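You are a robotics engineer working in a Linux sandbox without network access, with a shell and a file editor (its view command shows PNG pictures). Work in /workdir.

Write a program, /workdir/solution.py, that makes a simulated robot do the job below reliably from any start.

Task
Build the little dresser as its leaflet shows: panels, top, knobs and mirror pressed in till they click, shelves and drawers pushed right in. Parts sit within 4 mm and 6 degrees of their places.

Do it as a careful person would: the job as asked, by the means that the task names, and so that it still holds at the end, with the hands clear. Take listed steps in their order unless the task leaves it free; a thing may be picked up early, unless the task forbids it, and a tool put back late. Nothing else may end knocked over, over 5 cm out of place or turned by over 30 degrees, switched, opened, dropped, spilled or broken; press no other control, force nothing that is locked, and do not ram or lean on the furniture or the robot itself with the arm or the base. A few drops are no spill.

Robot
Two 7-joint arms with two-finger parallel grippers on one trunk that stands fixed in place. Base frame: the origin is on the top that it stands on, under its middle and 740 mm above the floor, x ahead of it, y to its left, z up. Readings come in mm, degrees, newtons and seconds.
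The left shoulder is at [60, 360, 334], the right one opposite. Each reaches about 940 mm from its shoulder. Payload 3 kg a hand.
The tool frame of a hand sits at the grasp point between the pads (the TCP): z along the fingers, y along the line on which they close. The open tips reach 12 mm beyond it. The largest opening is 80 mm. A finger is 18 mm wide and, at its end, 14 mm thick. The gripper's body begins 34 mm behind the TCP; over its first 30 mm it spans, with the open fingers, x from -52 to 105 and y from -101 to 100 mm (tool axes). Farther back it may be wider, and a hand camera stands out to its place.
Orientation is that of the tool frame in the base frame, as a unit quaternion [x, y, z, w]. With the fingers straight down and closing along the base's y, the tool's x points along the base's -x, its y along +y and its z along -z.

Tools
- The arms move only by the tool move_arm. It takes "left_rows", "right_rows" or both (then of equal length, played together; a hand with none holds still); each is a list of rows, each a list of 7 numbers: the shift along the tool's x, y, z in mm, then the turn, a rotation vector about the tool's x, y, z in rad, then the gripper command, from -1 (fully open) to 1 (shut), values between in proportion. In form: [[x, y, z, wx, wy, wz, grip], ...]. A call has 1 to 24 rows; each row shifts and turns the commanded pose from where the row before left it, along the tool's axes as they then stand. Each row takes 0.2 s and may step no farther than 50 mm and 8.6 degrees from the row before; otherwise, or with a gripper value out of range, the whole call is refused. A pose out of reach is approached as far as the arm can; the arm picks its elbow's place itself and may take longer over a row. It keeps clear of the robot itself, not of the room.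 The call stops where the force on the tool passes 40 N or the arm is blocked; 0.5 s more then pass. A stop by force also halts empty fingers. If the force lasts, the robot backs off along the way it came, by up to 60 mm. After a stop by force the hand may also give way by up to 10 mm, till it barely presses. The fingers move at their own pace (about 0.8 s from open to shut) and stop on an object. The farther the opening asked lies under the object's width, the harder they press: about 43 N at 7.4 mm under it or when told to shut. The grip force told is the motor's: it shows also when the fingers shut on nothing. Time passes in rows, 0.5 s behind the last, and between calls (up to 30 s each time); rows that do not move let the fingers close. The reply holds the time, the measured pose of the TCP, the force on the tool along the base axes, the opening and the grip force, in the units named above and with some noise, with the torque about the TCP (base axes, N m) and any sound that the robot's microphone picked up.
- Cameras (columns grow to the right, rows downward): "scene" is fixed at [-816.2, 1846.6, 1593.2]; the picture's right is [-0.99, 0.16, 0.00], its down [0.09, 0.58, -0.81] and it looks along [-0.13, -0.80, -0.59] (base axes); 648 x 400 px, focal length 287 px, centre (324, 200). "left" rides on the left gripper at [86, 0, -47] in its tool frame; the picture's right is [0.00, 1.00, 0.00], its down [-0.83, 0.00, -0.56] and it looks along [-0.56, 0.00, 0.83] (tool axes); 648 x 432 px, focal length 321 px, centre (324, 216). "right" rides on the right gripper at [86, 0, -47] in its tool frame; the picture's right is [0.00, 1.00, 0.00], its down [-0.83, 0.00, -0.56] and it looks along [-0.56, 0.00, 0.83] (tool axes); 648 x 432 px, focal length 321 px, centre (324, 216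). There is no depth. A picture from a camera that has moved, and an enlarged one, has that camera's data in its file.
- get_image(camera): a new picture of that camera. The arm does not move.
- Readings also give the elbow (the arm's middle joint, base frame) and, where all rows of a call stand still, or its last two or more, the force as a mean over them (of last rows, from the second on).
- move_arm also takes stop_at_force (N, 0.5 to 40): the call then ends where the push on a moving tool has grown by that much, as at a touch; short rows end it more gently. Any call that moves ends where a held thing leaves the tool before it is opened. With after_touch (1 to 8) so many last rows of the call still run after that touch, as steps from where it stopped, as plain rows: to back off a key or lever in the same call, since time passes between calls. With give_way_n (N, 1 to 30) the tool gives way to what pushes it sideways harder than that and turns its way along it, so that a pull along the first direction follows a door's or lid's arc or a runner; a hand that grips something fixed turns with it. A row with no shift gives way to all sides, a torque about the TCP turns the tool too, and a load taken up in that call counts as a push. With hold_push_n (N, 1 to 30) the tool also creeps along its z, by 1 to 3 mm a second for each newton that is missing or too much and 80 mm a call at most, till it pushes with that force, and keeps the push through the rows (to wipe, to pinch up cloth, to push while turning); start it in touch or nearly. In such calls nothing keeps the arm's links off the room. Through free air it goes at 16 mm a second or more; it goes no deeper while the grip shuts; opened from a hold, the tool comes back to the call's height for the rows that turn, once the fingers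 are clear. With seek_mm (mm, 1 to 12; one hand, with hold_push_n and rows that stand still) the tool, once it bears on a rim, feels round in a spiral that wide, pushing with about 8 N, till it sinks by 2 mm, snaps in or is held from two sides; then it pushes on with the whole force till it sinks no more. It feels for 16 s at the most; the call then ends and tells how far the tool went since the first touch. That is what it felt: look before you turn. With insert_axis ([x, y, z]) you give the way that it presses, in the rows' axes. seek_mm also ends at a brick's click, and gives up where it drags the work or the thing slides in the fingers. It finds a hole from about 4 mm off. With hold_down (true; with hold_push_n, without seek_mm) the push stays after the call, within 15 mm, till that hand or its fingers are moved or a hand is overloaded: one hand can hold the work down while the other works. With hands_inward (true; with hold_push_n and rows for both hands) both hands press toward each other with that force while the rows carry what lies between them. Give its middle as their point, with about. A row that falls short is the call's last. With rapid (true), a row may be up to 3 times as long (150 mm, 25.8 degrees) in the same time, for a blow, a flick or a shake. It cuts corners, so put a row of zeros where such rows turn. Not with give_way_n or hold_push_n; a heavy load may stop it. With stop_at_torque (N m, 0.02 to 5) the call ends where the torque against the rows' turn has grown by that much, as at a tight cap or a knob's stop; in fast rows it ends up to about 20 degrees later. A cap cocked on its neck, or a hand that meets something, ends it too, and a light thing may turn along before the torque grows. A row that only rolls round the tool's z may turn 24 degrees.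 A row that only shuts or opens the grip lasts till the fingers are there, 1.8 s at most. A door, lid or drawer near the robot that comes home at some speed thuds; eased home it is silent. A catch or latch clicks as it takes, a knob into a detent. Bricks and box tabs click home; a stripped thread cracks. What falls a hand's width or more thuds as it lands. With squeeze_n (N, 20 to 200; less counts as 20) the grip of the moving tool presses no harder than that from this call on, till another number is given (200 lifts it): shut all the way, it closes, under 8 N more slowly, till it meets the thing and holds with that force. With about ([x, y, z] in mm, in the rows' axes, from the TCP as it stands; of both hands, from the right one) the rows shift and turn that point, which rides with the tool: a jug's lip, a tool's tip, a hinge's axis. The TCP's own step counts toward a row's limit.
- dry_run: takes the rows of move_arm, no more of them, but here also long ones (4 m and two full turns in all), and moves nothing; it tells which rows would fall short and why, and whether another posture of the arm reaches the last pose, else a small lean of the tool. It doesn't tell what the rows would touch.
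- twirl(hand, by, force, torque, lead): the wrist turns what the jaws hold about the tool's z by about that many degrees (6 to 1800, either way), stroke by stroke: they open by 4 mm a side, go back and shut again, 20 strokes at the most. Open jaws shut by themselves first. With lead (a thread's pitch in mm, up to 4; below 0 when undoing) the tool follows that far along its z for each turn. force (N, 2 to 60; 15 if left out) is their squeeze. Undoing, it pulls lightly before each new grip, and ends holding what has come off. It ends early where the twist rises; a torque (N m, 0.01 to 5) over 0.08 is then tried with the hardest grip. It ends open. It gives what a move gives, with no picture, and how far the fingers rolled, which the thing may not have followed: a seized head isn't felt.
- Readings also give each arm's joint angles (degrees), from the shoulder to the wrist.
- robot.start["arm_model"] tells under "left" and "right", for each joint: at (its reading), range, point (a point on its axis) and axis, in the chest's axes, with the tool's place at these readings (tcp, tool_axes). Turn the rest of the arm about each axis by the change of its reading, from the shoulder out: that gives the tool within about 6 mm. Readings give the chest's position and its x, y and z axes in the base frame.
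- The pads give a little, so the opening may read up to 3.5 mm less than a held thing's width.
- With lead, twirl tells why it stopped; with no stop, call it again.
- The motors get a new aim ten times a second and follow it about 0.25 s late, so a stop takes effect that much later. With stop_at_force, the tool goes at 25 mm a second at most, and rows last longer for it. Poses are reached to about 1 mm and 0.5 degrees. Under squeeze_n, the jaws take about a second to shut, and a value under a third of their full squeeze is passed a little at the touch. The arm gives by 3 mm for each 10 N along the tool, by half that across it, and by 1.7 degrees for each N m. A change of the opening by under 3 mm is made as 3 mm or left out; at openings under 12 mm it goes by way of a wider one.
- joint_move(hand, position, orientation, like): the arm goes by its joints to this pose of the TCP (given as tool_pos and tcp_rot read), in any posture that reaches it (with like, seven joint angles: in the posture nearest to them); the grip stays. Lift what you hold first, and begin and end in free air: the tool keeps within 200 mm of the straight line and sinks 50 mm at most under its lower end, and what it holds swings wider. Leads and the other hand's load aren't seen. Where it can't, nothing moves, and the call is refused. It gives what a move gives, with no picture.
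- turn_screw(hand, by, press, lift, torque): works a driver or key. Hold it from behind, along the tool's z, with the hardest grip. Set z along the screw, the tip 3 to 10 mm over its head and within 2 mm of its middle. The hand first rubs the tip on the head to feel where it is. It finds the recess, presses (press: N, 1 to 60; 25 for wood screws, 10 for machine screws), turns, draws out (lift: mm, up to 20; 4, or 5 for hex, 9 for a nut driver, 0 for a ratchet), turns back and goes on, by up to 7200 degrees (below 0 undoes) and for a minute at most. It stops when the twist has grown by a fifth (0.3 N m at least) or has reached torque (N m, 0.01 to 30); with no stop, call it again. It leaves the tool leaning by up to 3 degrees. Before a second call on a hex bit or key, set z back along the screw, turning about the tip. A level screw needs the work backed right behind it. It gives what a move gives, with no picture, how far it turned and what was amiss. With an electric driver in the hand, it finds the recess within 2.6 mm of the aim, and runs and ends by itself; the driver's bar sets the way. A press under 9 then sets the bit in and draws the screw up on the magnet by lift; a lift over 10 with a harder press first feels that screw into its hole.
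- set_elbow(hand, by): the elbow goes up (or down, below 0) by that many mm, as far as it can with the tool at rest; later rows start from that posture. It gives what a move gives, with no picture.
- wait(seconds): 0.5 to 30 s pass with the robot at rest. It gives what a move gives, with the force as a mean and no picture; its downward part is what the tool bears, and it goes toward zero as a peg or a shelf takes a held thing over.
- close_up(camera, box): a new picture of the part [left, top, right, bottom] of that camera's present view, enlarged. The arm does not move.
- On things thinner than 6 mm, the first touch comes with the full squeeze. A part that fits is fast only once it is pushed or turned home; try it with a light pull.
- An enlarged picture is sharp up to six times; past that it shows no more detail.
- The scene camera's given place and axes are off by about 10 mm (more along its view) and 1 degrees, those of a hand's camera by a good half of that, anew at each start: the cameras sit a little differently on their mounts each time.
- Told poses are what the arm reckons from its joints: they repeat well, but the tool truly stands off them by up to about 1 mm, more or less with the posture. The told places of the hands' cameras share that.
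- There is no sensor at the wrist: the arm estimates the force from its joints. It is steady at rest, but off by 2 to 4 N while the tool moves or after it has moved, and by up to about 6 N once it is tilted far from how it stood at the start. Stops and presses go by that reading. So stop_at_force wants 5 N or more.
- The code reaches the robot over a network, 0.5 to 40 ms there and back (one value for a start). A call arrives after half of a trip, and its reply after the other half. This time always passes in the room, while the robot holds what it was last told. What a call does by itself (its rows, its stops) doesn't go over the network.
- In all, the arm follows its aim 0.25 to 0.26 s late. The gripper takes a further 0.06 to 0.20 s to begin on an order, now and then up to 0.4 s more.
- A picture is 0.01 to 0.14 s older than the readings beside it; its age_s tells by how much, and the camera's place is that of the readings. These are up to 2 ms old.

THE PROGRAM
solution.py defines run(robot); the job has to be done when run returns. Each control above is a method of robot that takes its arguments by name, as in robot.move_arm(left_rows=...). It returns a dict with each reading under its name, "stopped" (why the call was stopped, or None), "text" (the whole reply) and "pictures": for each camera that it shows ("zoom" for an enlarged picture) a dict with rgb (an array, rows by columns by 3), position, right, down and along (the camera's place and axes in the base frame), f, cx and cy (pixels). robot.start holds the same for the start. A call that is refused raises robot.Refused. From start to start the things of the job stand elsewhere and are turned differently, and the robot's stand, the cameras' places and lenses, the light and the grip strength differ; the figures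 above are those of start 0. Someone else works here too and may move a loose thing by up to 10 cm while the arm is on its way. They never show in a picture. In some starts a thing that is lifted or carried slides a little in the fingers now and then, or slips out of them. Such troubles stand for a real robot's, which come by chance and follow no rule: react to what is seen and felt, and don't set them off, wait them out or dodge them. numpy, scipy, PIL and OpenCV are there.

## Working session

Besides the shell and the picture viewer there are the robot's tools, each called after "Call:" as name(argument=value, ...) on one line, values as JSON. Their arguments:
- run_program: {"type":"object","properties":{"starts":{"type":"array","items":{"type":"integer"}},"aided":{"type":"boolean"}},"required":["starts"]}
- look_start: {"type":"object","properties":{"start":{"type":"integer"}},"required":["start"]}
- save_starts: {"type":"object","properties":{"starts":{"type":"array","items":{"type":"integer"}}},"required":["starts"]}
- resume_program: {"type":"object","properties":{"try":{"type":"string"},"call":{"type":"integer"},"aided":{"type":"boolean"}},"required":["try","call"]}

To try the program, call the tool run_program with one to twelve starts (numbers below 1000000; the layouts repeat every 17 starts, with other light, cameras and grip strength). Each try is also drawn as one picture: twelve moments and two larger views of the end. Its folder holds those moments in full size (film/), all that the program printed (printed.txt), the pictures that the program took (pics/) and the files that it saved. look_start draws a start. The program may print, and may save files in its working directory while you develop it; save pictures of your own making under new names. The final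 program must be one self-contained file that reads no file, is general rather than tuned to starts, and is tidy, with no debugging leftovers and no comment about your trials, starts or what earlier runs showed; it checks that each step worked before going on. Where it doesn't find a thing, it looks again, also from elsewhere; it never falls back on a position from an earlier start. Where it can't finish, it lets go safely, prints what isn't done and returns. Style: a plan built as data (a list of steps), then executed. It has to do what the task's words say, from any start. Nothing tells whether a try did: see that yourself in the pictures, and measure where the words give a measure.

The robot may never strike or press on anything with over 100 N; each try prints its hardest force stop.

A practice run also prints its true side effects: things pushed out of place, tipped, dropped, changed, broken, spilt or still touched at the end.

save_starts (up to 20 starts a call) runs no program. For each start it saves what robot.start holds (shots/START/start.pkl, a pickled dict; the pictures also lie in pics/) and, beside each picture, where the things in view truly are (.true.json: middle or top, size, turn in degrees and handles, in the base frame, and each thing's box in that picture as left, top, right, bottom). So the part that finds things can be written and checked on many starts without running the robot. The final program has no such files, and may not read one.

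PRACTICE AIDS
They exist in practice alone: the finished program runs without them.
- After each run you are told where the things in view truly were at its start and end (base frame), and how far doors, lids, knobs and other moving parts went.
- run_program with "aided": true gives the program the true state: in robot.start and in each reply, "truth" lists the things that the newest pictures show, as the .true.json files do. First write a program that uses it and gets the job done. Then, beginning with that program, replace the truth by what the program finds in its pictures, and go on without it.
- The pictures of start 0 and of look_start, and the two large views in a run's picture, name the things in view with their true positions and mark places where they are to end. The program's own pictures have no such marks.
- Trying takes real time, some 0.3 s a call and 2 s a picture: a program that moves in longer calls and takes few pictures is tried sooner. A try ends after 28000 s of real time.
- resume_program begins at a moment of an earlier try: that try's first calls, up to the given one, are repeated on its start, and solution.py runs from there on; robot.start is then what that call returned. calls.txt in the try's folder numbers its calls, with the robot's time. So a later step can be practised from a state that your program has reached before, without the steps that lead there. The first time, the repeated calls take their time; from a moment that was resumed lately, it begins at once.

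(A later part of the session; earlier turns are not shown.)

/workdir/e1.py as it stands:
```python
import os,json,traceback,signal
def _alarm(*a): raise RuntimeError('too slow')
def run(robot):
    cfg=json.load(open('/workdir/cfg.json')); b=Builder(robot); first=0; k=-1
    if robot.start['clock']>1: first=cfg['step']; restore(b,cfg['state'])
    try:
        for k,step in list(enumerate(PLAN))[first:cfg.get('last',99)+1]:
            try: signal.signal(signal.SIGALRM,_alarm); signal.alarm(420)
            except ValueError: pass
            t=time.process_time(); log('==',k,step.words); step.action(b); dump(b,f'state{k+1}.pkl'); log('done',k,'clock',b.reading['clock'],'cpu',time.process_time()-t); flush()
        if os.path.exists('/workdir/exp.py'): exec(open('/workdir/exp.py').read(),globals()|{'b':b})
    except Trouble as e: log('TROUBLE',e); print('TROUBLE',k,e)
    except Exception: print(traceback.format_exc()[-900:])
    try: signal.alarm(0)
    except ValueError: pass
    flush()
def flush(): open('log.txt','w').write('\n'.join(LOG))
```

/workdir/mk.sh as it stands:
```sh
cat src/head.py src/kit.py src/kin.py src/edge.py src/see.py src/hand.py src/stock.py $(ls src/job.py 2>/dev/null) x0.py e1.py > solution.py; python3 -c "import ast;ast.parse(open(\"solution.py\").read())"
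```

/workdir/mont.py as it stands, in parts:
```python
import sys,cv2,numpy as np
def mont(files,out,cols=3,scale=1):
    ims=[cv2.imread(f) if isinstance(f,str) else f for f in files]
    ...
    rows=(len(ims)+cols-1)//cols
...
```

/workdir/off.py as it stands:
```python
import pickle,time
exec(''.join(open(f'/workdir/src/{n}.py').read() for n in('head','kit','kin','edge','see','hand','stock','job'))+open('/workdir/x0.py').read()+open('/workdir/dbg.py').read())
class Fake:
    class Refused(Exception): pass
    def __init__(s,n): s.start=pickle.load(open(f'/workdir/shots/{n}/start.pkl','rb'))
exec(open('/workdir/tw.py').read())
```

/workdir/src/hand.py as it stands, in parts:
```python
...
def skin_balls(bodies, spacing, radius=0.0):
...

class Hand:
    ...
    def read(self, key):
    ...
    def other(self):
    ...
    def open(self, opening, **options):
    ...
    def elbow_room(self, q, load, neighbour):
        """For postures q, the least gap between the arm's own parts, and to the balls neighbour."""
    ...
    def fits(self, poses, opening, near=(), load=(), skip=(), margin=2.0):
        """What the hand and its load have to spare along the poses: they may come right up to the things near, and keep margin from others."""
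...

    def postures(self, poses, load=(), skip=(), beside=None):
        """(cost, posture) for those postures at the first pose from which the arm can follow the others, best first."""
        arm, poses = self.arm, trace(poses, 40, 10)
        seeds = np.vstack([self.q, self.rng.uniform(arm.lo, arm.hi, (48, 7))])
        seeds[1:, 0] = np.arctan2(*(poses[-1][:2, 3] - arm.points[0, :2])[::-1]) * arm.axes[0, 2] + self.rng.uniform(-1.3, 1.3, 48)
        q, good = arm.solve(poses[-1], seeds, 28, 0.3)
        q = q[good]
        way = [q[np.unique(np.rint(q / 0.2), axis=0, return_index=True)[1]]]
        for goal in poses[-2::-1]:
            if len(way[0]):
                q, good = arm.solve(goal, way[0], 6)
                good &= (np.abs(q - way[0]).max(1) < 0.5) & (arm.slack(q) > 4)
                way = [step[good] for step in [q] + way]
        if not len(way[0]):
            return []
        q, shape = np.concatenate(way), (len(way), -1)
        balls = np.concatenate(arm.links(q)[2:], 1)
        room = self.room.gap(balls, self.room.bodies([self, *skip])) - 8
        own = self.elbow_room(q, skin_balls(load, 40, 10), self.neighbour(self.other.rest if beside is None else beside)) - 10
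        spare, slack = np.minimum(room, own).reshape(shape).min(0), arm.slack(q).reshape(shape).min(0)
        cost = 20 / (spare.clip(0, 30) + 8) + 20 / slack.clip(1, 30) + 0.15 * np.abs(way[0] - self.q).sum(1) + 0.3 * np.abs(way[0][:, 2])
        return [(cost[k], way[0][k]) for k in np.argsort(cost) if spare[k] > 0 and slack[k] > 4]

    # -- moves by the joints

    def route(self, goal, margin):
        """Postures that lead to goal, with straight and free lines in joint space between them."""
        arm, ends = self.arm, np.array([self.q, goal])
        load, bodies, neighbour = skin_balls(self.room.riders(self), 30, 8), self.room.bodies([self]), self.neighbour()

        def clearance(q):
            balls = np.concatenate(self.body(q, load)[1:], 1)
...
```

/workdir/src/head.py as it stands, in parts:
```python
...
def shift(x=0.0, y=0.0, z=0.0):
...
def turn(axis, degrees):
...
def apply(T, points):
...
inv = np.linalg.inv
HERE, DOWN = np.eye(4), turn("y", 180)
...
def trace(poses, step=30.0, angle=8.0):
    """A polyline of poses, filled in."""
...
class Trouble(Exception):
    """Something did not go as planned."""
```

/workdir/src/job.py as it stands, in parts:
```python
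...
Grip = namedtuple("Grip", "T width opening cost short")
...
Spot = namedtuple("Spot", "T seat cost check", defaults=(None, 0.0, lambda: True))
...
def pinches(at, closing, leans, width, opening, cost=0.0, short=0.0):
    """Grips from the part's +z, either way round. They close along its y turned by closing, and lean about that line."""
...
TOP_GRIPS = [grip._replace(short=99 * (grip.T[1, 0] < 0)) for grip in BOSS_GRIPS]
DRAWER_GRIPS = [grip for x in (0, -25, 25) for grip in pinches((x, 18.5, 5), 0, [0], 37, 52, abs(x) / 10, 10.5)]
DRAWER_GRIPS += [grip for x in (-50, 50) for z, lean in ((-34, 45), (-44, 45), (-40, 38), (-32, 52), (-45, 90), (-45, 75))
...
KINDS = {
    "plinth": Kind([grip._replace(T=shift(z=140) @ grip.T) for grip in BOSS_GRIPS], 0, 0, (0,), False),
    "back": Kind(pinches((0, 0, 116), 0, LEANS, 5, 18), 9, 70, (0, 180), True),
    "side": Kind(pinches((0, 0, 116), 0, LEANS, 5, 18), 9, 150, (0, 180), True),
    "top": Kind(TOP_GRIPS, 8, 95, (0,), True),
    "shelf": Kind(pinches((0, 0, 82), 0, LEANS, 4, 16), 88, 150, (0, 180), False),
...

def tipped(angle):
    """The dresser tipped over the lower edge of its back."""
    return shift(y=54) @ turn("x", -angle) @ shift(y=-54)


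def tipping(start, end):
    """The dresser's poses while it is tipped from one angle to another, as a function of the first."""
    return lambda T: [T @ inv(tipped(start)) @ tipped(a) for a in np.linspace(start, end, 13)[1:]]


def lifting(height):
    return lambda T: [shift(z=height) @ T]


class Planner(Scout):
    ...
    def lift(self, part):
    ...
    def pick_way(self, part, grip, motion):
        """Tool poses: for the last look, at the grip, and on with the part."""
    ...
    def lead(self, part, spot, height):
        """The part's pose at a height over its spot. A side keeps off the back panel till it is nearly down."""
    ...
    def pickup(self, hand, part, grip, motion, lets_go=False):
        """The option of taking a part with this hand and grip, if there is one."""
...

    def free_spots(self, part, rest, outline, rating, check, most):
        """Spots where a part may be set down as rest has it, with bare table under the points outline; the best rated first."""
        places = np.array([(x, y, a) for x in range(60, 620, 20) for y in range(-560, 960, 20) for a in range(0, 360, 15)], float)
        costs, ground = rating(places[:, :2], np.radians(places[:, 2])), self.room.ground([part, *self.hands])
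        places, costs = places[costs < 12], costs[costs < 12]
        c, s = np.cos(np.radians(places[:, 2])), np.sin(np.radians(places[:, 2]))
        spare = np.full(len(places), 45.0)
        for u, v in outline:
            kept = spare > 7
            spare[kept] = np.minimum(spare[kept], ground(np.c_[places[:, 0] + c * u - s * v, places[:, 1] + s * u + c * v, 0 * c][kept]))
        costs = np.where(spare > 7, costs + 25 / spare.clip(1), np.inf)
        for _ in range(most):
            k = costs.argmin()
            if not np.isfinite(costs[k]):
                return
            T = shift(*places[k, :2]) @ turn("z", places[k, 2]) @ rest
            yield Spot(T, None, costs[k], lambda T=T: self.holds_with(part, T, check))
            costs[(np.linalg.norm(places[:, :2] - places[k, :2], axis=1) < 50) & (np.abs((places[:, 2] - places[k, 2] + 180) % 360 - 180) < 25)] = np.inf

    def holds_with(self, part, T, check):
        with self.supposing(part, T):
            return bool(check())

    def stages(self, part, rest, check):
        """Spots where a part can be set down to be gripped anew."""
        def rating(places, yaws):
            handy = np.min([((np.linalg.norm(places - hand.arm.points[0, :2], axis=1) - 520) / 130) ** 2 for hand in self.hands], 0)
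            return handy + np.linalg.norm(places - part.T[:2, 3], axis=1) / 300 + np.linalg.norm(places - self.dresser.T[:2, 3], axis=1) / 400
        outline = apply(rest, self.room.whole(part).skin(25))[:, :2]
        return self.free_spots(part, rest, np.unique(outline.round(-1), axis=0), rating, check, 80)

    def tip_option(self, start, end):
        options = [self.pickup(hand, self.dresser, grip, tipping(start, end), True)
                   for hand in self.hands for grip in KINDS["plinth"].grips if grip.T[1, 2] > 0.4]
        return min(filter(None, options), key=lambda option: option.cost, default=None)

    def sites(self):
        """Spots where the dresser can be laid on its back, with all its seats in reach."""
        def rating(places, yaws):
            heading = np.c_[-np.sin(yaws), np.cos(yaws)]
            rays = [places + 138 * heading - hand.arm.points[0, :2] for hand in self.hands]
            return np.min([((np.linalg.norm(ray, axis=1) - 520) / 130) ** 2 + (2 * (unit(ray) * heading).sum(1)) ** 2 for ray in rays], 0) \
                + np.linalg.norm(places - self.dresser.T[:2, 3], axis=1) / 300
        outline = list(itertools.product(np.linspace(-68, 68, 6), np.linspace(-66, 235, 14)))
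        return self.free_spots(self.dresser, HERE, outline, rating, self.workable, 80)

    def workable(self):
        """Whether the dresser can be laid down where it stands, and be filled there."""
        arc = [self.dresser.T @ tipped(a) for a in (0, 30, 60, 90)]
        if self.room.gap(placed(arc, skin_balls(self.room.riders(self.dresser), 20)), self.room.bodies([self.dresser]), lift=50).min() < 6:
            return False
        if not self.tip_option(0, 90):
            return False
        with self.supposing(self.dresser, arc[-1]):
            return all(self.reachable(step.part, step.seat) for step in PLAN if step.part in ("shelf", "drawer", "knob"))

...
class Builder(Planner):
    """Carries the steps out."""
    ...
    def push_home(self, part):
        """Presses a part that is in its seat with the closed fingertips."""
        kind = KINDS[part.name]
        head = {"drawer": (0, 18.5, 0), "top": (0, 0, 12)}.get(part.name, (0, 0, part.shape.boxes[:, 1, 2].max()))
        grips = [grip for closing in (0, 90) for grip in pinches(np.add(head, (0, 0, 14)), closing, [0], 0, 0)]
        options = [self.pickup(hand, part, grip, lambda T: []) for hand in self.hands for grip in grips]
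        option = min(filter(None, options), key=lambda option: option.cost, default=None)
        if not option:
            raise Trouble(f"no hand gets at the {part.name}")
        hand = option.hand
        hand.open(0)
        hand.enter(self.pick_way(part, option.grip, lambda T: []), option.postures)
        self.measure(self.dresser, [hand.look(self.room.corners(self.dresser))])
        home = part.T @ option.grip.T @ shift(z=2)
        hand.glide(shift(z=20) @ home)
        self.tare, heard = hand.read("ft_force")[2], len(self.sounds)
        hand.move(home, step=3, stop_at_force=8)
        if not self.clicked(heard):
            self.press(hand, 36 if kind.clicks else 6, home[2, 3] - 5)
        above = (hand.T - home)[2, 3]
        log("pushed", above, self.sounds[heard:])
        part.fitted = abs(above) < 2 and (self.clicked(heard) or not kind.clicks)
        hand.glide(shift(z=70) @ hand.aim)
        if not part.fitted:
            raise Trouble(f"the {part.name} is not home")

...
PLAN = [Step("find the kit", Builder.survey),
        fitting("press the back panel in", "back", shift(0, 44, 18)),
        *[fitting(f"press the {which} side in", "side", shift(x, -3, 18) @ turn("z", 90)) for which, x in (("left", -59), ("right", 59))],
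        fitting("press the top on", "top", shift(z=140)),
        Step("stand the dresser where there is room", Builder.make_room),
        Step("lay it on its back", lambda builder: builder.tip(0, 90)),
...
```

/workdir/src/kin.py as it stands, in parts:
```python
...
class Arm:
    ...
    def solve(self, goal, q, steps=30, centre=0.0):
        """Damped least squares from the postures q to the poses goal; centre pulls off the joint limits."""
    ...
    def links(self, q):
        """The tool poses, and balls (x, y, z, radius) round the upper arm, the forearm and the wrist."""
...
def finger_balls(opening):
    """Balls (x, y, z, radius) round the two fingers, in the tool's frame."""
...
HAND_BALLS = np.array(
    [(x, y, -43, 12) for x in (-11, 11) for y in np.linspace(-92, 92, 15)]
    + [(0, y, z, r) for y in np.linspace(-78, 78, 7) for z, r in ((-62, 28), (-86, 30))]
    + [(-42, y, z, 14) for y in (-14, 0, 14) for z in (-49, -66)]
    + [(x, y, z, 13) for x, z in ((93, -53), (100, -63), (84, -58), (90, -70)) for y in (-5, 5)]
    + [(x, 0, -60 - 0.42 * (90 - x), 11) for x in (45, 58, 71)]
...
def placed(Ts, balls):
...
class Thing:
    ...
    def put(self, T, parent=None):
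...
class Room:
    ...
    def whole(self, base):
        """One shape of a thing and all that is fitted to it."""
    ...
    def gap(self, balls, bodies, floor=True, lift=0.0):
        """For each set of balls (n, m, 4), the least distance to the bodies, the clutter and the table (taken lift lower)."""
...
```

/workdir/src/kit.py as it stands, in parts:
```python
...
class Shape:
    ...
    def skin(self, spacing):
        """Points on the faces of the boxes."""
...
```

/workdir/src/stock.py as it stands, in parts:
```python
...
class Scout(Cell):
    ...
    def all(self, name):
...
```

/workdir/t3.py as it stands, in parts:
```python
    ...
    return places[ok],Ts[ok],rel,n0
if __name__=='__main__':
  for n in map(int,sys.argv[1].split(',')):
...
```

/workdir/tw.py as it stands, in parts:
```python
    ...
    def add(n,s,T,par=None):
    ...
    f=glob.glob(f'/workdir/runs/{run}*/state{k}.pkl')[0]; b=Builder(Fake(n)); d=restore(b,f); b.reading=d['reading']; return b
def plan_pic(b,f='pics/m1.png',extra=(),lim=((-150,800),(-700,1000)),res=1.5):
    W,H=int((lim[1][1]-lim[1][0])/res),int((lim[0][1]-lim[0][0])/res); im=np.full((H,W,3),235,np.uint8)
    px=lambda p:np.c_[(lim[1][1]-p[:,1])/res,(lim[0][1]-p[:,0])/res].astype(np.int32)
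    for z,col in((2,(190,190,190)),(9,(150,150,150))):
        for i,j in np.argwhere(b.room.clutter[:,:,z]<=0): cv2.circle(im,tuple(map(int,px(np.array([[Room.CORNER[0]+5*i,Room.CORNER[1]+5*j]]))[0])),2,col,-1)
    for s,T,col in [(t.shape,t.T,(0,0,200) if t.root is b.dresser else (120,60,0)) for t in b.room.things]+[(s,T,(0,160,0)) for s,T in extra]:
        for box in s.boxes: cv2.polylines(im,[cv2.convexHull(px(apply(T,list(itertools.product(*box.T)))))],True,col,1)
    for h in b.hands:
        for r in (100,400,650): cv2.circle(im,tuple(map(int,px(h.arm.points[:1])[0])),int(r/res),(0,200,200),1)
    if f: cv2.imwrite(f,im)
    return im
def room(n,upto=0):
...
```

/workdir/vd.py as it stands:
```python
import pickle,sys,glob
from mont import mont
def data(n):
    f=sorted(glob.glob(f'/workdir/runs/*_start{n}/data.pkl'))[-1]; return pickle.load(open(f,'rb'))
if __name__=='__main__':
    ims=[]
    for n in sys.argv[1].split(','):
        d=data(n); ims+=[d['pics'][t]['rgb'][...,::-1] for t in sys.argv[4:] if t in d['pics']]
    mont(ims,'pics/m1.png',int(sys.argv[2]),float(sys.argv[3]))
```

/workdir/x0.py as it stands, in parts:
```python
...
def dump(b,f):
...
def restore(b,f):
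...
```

View /workdir/runs/029_start8/film.png

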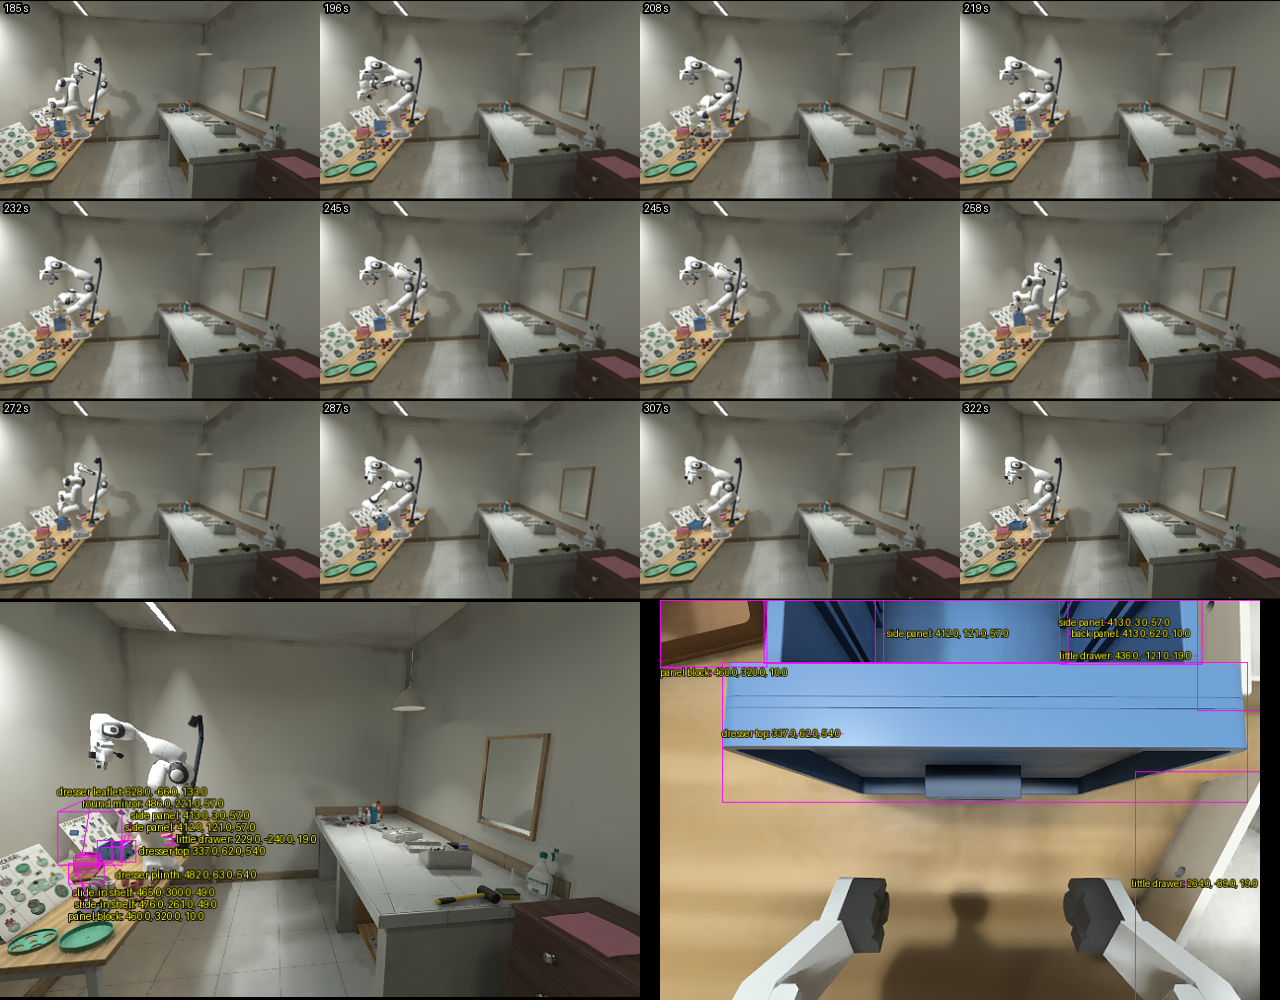

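```bash
cd /workdir && mv exp.py exp_tip.txt
python3 - <<'E'
s=open('src/hand.py').read()
a=s.index('    def postures('); z=s.index('    # -- moves by the joints')
s=s[:a]+'''    def follow(self, ways, seeds, load=(), skip=(), beside=None):
        """For ways (n, k, 4, 4): which of them the arm can follow from which first postures, and at what cost."""
        arm, which = self.arm, np.repeat(np.arange(len(ways)), seeds)
        q = self.rng.uniform(arm.lo, arm.hi, (len(which), 7))
        q[:, 0] = np.arctan2(*(ways[which, -1, :2, 3] - arm.points[0, :2]).T[::-1]) * arm.axes[0, 2] + self.rng.uniform(-1.3, 1.3, len(q))
        q[0] = self.q
        q, good = arm.solve(ways[which, -1], q, 28, 0.3)
        kept = np.flatnonzero(good)[np.unique(np.c_[which, np.rint(q / 0.2)][good], axis=0, return_index=True)[1]]
        which, way = which[kept], q[kept, None]
        for k in range(ways.shape[1])[-2::-1]:
            if len(which):
                q, good = arm.solve(ways[which, k], way[:, 0], 6)
                good &= (np.abs(q - way[:, 0]).max(1) < 0.6) & (arm.slack(q) > 4)
                which, way = which[good], np.concatenate([q[:, None], way], 1)[good]
        if not len(which):
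            return []
        bodies, load = self.room.bodies([self, *skip]), skin_balls(load, 40, 10)
        neighbour = self.neighbour(self.other.rest if beside is None else beside)
        spare = [np.minimum(self.room.gap(np.concatenate(arm.links(q)[2:], 1), bodies) - 8, self.elbow_room(q, load, neighbour) - 10)
                 for q in np.array_split(way.reshape(-1, 7), 1 + way.size // 3000)]
        spare, slack, first = np.concatenate(spare).reshape(len(way), -1).min(1), arm.slack(way).min(1), way[:, 0]
        cost = 20 / (spare.clip(0, 30) + 8) + 20 / slack.clip(1, 30) + 0.15 * np.abs(first - self.q).sum(1) + 0.3 * np.abs(first[:, 2])
        return [(which[k], cost[k], first[k]) for k in np.argsort(cost) if spare[k] > 0 and slack[k] > 4]

    def postures(self, poses, load=(), skip=(), beside=None):
        """(cost, posture) for those postures at the first pose from which the arm can follow the others, best first."""
        return [(cost, q) for _, cost, q in self.follow(np.array([trace(poses, 40, 10)]), 48, load, skip, beside)]

    def screen(self, places, way, opening, skip):
        """For a way of the tool, given in each of the frames places: the cost of following it, or infinity."""
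        ways, costs = places[:, None] @ np.array(way), np.full(len(places), np.inf)
        balls, bodies, kept = np.vstack([HAND_BALLS, finger_balls(opening)[::3]]), self.room.bodies([self, *skip]), np.arange(len(places))
        kept = kept[(np.linalg.norm(ways[:, :, :3, 3] - 300 * ways[:, :, :3, 2] - self.arm.points[0], axis=2) < 800).all(1)]
        for k in np.argsort(ways[0, :, 2, 3]):
            kept = np.concatenate([some[self.room.gap(placed(ways[some, k], balls), bodies, lift=5) > 3] for some in np.array_split(kept, 8)])
        for k, cost, _ in self.follow(ways[kept], 4, skip=skip)[::-1] if len(kept) else []:
            costs[kept[k]] = cost
        return costs

'''+s[z:]
open('src/hand.py','w').write(s)

s=open('src/job.py').read()
a=s.index('def tipped('); z=s.index('def lifting(')
s=s[:a]+'''def tipped(angle):
    """The dresser tipped backward: its boss stays over one spot, and the lower edge of its back slides on the table."""
    T = turn("x", -angle) @ shift(y=-54)
    return shift(y=24 - apply(T, (0, 24, 168))[1]) @ T


def tipping(start, end):
    """The dresser's poses while it is tipped from one angle to another, as a function of the first."""
    return lambda T: [shift(z=2.0 * (a != end)) @ T @ inv(tipped(start)) @ tipped(a) for a in np.linspace(start, end, 10)[1:]]


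'''+s[z:]
s=s.replace('''DRAWER_GRIPS = [grip for x''','''TIP_GRIPS = [Grip(shift(0, 23, 169) @ turn("x", lean) @ DOWN @ turn("z", -90), 46, 58, 0, 0) for lean in (48, 40)]
DRAWER_GRIPS = [grip for x''',1)
a=s.index('    def free_spots('); z=s.index('    def holds_with(')
s=s[:a]+'''    def free_spots(self, part, rest, outline, rating, check):
        """Spots where a part may be set down as rest has it, with bare table under the points outline; the best rated first."""
        x, y, yaw = np.mgrid[40:620:20, -560:960:20, 0:360:15].reshape(3, -1)
        ground, spare = self.room.ground([part, *self.hands]), np.full(len(x), 45.0)
        c, s = np.cos(np.radians(yaw)), np.sin(np.radians(yaw))
        for u, v in outline:
            spare = np.minimum(spare, ground(np.c_[x + c * u - s * v, y + s * u + c * v, 0 * c]))
            x, y, yaw, c, s, spare = (values[spare > 7] for values in (x, y, yaw, c, s, spare))
        places = np.tile(HERE, (len(x), 1, 1))
        places[:, :2] = np.transpose([[c, -s, 0 * c, x], [s, c, 0 * c, y]], (2, 0, 1))
        costs = rating(places @ rest) + 25 / spare if len(x) else spare
        for _ in range(60):
            if not np.isfinite(costs).any():
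                return
            k = costs.argmin()
            yield Spot(places[k] @ rest, None, costs[k], lambda T=places[k] @ rest: self.holds_with(part, T, check))
            costs[(np.hypot(x - x[k], y - y[k]) < 45) & (np.abs((yaw - yaw[k] + 180) % 360 - 180) < 25)] += 3
            costs[k] = np.inf

'''+s[z:]
a=s.index('    def stages('); z=s.index('    def workable(')
s=s[:a]+'''    def stages(self, part, rest, check):
        """Spots where a part can be set down to be gripped anew."""
        def rating(places):
            places = places[:, :2, 3]
            handy = np.min([((np.linalg.norm(places - hand.arm.points[0, :2], axis=1) - 520) / 130) ** 2 for hand in self.hands], 0)
            return handy + np.linalg.norm(places - part.T[:2, 3], axis=1) / 300 + np.linalg.norm(places - self.dresser.T[:2, 3], axis=1) / 400
        outline = apply(rest, self.room.whole(part).skin(25))[:, :2]
        return self.free_spots(part, rest, np.unique(outline.round(-1), axis=0), rating, check)

    def tip_option(self, start, end):
        options = [self.pickup(hand, self.dresser, grip, tipping(start, end), True) for hand in self.hands for grip in TIP_GRIPS]
        return min(filter(None, options), key=lambda option: option.cost, default=None)

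    def sites(self):
        """Spots where the dresser can be laid on its back, with all its seats in reach."""
        def rating(places):
            way = [tipped(a) @ TIP_GRIPS[0].T for a in range(0, 91, 15)]
            way = [way[0] @ shift(z=-90), *way, way[-1] @ shift(z=-90)]
            middles = apply(HERE, (places @ tipped(90) @ shift(z=80))[:, :3, 3])[:, :2]
            handy = np.min([((np.linalg.norm(middles - hand.arm.points[0, :2], axis=1) - 480) / 130) ** 2 for hand in self.hands], 0)
            return handy + np.min([hand.screen(places, way, 58, [self.dresser]) for hand in self.hands], 0)
        outline = list(itertools.product(np.linspace(-68, 68, 6), np.linspace(-146, 54, 10)))
        return self.free_spots(self.dresser, HERE, outline, rating, self.workable)

'''+s[z:]
s=s.replace("apply(HERE, (places @ tipped(90) @ shift(z=80))[:, :3, 3])[:, :2]","(places @ tipped(90) @ shift(z=80))[:, :2, 3]")
open('src/job.py','w').write(s)
E
cat > virt.py <<'E'
exec(open('off.py').read())
import sys,signal
class Virtual(Builder):
    def carry(s,o,part):
        s.out.append(f"{part.name[:3]}{o.hand.name[0].upper()}{o.cost:.0f}"+('*' if o.spot.seat is None else ''))
        part.put(s.lead(part,o.spot,0),None if o.spot.seat is None else s.dresser); part.fitted=o.spot.seat is not None and not o.grip.short
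    def push_home(s,part):
        s.out[-1]+='p'+s.push_option(part).hand.name[0].upper(); part.fitted=True
    def tip(s,a,e):
        o=s.tip_option(a,e)
        if not o: raise Trouble('no tip')
        s.out.append(f'tip{o.hand.name[0].upper()}{o.cost:.0f}'); s.dresser.put(tipping(a,e)(s.dresser.T)[-1])
def _al(*a): raise Trouble('timeout')
signal.signal(signal.SIGALRM,_al)
def virtual(n,first=1,last=99,limit=60):
    b=room(n,first); b.__class__=Virtual; b.out=[]
    for k,st in list(enumerate(PLAN))[first:last+1]:
        t=time.time(); signal.alarm(limit)
        try: st.action(b)
        except Trouble as e: b.out.append(f'!!{k} {e} {time.time()-t:.0f}s'); break
        finally: signal.alarm(0)
        if time.time()-t>5: b.out.append(f'({time.time()-t:.0f}s)')
    dump(b,f'/workdir/rooms/v{n}.pkl'); print(n,' '.join(b.out),flush=True); return b
if __name__=='__main__':
    for n in sys.argv[1].split(','): virtual(int(n),*map(int,sys.argv[2:]))
E
python3 - <<'E'
s=open('/workdir/src/job.py').read()
old=s[s.index('        kind = KINDS[part.name]\n        head ='):s.index('        hand = option.hand\n        hand.open(0)')]
s=s.replace(old,'        kind, option = KINDS[part.name], self.push_option(part)\n')
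s=s.replace('''    def tip_option(''','''    def push_option(self, part):
        """The best way to set the closed fingertips on a part."""
        head = {"drawer": (0, 18.5, 0), "top": (0, 0, 12)}.get(part.name, (0, 0, part.shape.boxes[:, 1, 2].max()))
        grips = [grip for closing in (0, 90) for grip in pinches(np.add(head, (0, 0, 14)), closing, [0], 0, 0)]
        options = list(filter(None, (self.pickup(hand, part, grip, lambda T: []) for hand in self.hands for grip in grips)))
        if not options:
            raise Trouble(f"no hand gets at the {part.name}")
        return min(options, key=lambda option: option.cost)

    def tip_option(''',1)
open('/workdir/src/job.py','w').write(s)
E
cat > v2.sh <<'E'
export OMP_NUM_THREADS=1 OPENBLAS_NUM_THREADS=1
A=$1; B=$2; shift; shift
(timeout 560 python3 virt.py $A $@ > a.txt 2>&1 &  timeout 560 python3 virt.py $B $@ > b.txt 2>&1; wait); cat a.txt b.txt
E
sh v2.sh 0,1,2,3,4,5,6,7 8,9,10,11,12,13,14,15 1 99 40
```

```text
0 bacL4 sidL4 sidL4 topL9 pliR7* (13s) tipR2 sheL4 sheL4 draR7* draL4pR (8s) draL7* draL4pL (6s) draR9* draL10* draL4pR (13s) knoL5 (7s) !!13 no grip gets the knob to its place 0s
1 bacL4 sidL4 sidL4 topR5 pliR7* (7s) tipR2 sheL4 sheL4 draL8* draR5pR (6s) draR8* draL4pL (5s) draL9* draR5pR knoL4 knoL4 !!14 no grip gets the knob to its place 0s
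2 bacL5 sidL5 sidL4 topR7 pliR7* (9s) tipR2 sheR4 sheR4 draR7* draL5pR (5s) draR7* draL5pR (5s) draR7* draL9* draR5pR (10s) knoL5 (7s) knoL7* knoL7pR !!14 no grip gets the knob to its place 0s
3 bacL5 sidR4 sidR4 topR5 pliR9* (8s) tipR4 sheR4 sheR4 draL10* draR9* draR5pR (11s) draL10* draL7pR (7s) draR8* draR9* draR4pR (11s) knoR6 (6s) knoL8* knoL6pR !!14 no grip gets the knob to its place 0s
4 bacL7 sidL5 sidL6 topL8 pliL10* (10s) tipL3 sheL4 sheL4 draR8* draL7pL (15s) draL9* draL5pL (5s) !!11 timeout 40s
5 bacL5 sidL7 sidL5 topL11 pliR8* (8s) tipR3 sheL4 sheL5 draR8* draR7* draR5pR (11s) draL9* draR9* draR4pR (16s) draL10* draR5pR knoR4 knoL8* knoR8pR !!14 no grip gets the knob to its place 0s
6 bacL5 sidL6 sidL5 topL12* topR6 pliR8* (7s) tipR3 sheL4 sheL5 draL6* draL6pR (5s) draR10* draL5pR !!11 no grip gets the drawer to its place 1s
7 bacR7 sidR4 sidR4 topL11* topR6 (5s) pliR7* (7s) tipR2 sheR4 sheR4 draR7* draL6pL (6s) draL8* draL5pL (7s) draL9* draL10* draL5pR (14s) knoL4 (7s) knoL4 (8s) !!14 no grip gets the knob to its place 1s
8 bacL5 sidL5 sidL4 topR10 tipR3 sheL4 sheR4 draL7* draL4pL (7s) draR8* draL4pR !!11 no grip gets the drawer to its place 1s
9 bacL5 sidR6 sidL4 topR5 pliR8* (11s) tipR2 sheL4 sheR4 draR6* draL5pR (6s) draR9* draL4pR (6s) draR9* draL8* draR4pR (9s) !!12 no grip gets the knob to its place 0s
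10 bacL4 sidL4 sidL4 topR6 pliR7* (6s) tipR2 sheL4 sheL4 draL7* draL5pR (6s) !!10 no grip gets the drawer to its place 1s
11 bacL4 sidL4 sidL4 topR5 pliR7* (6s) tipR2 sheL4 sheL4 draL8* draL6pR (6s) draR9* draR4pR (5s) draR7* draL8* draR4pR (10s) knoL7* knoR7pR knoR7pL !!14 no grip gets the knob to its place 0s
12 bacL4 sidL4 sidL4 topR6 pliR7* (15s) tipR2 sheL4 sheR4 draR7* draL5pR (5s) draL9* draR4pR draL9* draR5pR !!12 no grip gets the knob to its place 0s
13 bacL5 sidR4 sidL5 topR5 pliR8* (7s) tipR2 sheR4 sheR4 draR10* draL8pL (7s) draL8* draR7* draL5pR (10s) draR9* draL8* draR4pR (11s) !!12 no grip gets the knob to its place 0s
14 bacL5 sidR4 sidR4 !!4 no grip gets the top to its place 1s
15 bacL4 sidR6 sidL4 topR5 pliR7* (13s) tipR2 sheL4 !!8 no grip gets the shelf to its place 0s
```

```bash
cd /workdir && cat >> tw.py <<'E'
def vroom(n):
    b=Builder(Fake(n)); restore(b,f'/workdir/rooms/v{n}.pkl')
    for h in b.hands: b.reading[h.name+'_joint angles']=np.degrees(h.rest).tolist()
    return b
def pick_table(b,part):
    out=[]
    for g in KINDS[part.name].grips:
        way=b.pick_way(part,g,b.lift(part))
        if min(T[2,3]+20 for T in way)<0 or way[0][2,2]>-0.2: continue
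        h=b.hands[0]; s1=h.fits(way[:2],g.opening,[part.root]); s2=h.fits(way[1:],g.opening,[part.root],skip=[part])
        out.append(f"{np.degrees(np.arccos(-way[0][2,2])):.0f}:{min(s1,s2):.0f}"+(''.join(h.name[0].upper() for h in b.hands if h.postures(way,b.load(part,g))) if min(s1,s2)>0 else ''))
    print(part.name,part.T[:3,3],' '.join(out))
E
python3 - <<'E'
exec(open('off.py').read())
from mont import mont
ims=[]
for n in (0,1,3,6,8,9,10,12,13,14,15,4):
    b=vroom(n); sh=400*(n==4)+100*(n in(5,6)); im=plan_pic(b,None,res=1.9,lim=((50,720),(-450+sh,450+sh))); cv2.putText(im,str(n),(5,20),0,.7,(0,0,0),2); ims.append(im)
    name={6:'drawer',8:'drawer',10:'drawer',14:'top',15:'shelf',4:'drawer'}.get(n,'knob'); print(n)
    for p in b.all(name):
        if not p.fitted: pick_table(b,p)
mont(ims,'pics/m1.png',4,1)
E
```

```text
0
knob [ 373.03 -261.12    8.  ] 45:-34 45:-18 38:-23 38:-12 30:-15 30:-6 0:-5 0:-1 0:-13 0:-13 0:-13 0:-13 0:-13 0:-13
knob [ 509.   -195.07    8.  ] 45:-26 45:-12 38:-13 38:-10 30:-10 30:-10 0:-8 0:-24 0:-30 0:-30 0:-30 0:-30 0:-30 0:-30
1
knob [ 519.24 -261.37    8.  ] 45:-60 45:-60 38:-60 38:-60 30:-43 30:-41 0:-24 0:-10 0:-37 0:-37 0:-37 0:-37 0:-37 0:-37
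3
knob [ 467. -270.    8.] 45:-26 45:-20 38:-18 38:-18 30:-15 30:-15 0:-14 0:-14 0:-9 0:-8 0:-8 0:-8 0:-10 0:-8
6
drawer [425.    30.45   0.  ] 45:-37 45:-37 45:-37 45:-37 52:-40 52:-40 38:-36 38:-30 0:-28 0:-28 15:-28 15:-28 45:-41 45:-41 45:-40 45:-40 52:-52 52:-52 38:-36 38:-30 0:-15 0:-6 15:-17 15:-8
8
drawer [438.33 -76.61   0.  ] 45:-39 45:-39 45:-36 45:-35 52:-44 52:-44 38:-36 38:-33 0:-23 0:-23 15:-24 15:-24 45:-41 45:-41 45:-41 45:-41 52:-52 52:-52 38:-38 38:-38 0:-20 0:-2 15:-20 15:-20
9
knob [ 441.17 -210.83    8.  ] 45:-43 45:-31 38:-33 38:-15 30:-19 30:-8 0:-10 0:-10 0:-13 0:-13 0:-13 0:-13 0:-11 0:-11
knob [ 477.54 -203.      8.  ] 45:-60 45:-60 38:-43 38:-43 30:-42 30:-26 0:-22 0:-7 0:-20 0:-20 0:-21 0:-21 0:-17 0:-17
knob [ 390.14 -304.      8.  ] 45:-34 45:-30 38:-34 38:-21 30:-24 30:-16 0:-15 0:-0 0:-14 0:-14 0:-14 0:-14 0:-16 0:-16
10
drawer [187.05  36.9    0.  ] 45:-19 45:-19 45:-23 45:-23 52:-27 52:-19 38:-20 38:-20 0:-31 0:-31 15:-33 15:-33 45:-14 45:-14 45:-14 45:-14 52:-27 52:-16 38:-12 38:-12 0:-12 0:-12 15:-12 15:-12
drawer [410.22 -68.56   0.  ] 45:-43 45:-43 45:-43 45:-43 52:-54 52:-54 38:-35 38:-35 0:-23 0:-16 15:-24 15:-16 45:-35 45:-35 45:-33 45:-32 52:-47 52:-47 38:-35 38:-25 0:-13 0:7LR 15:-17 15:7LR
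12
knob [ 392.65 -274.82    8.  ] 45:-34 45:-27 38:-28 38:-19 30:-9 30:-14 0:-3 0:-3 0:-3 0:-3 0:-4 0:-4 0:-3 0:-3
knob [ 437.27 -185.07    8.  ] 45:-35 45:-22 38:-20 38:-14 30:-14 30:-14 0:-12 0:-12 0:-13 0:-13 0:-13 0:-13 0:-11 0:-11
knob [ 486.21 -309.01    8.  ] 45:-34 45:-34 38:-34 38:-28 30:-34 30:-19 0:-25 0:-25 0:-30 0:-30 0:-30 0:-30 0:-30 0:-30
13
knob [ 514.24 -271.8     8.  ] 45:-27 45:-27 38:-25 38:-25 30:-28 30:-28 0:-30 0:-30 0:-5 0:-24 0:-8 0:-24 0:-0 0:-24
knob [ 379.18 -306.65    8.  ] 45:-35 45:-35 38:-34 38:-30 30:-34 30:-30 0:-17 0:-17 0:-17 0:-17 0:-17 0:-17 0:-14 0:-14
knob [ 410.97 -192.88    8.  ] 45:-26 45:-0 38:-13 38:-0 30:-0 30:-0 0:-2 0:-2 0:-13 0:-13 0:-13 0:-13 0:-13 0:-13
14
top [128.29 184.51   0.  ] 0:4 0:4 15:2 15:2 15:2 15:2 30:2 30:2 30:-4 30:-4 40:-5 40:2 40:-9 40:-9
15
shelf [565.91 241.14   5.  ] 0:-4 0:-4 15:-4 15:-4 15:-3 15:-3 30:-3 30:-3 30:-0 30:-0
4
drawer [236.   347.45   0.  ] 45:-14 45:3 45:-14 45:2 52:-27 52:-3 38:-1 38:5 0:7 0:7 15:7L 15:7L 45:-18 45:-18 45:-17 45:-17 52:-27 52:-23 38:-14 38:-14 0:-14 0:-14 15:-12 15:-12
```

View /workdir/pics/m1.png

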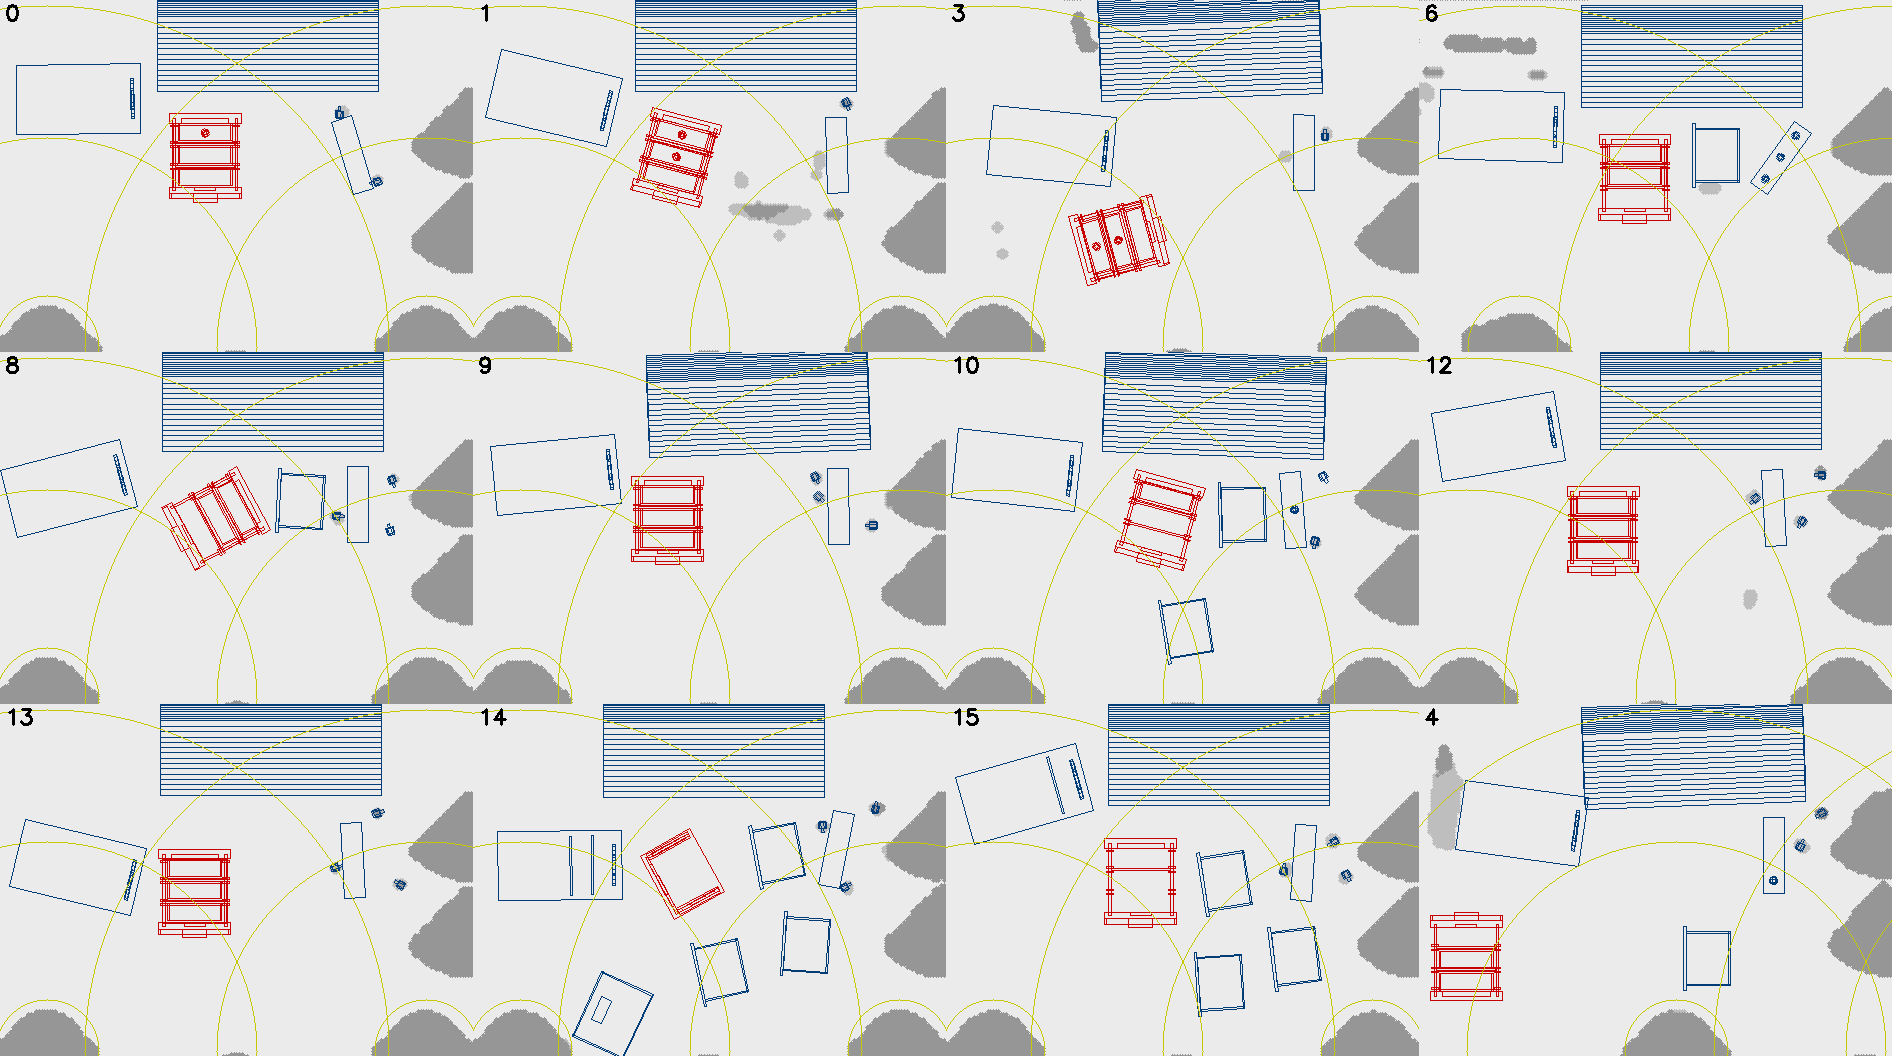

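```bash
cd /workdir && python3 - <<'E'
exec(open('off.py').read())
from mont import mont
from vd import data
ims=[]
for n,tags in ((1,('lS0','rS0','rS1')),(3,('lS0','lS1','rS0')),(6,('lS1','rS0','rS1'))):
    d=data(n); ims+=[d['pics'][t]['rgb'][...,::-1] for t in tags]
mont(ims,'pics/m1.png',3,0.9)
E
```

```text
(no output)
```

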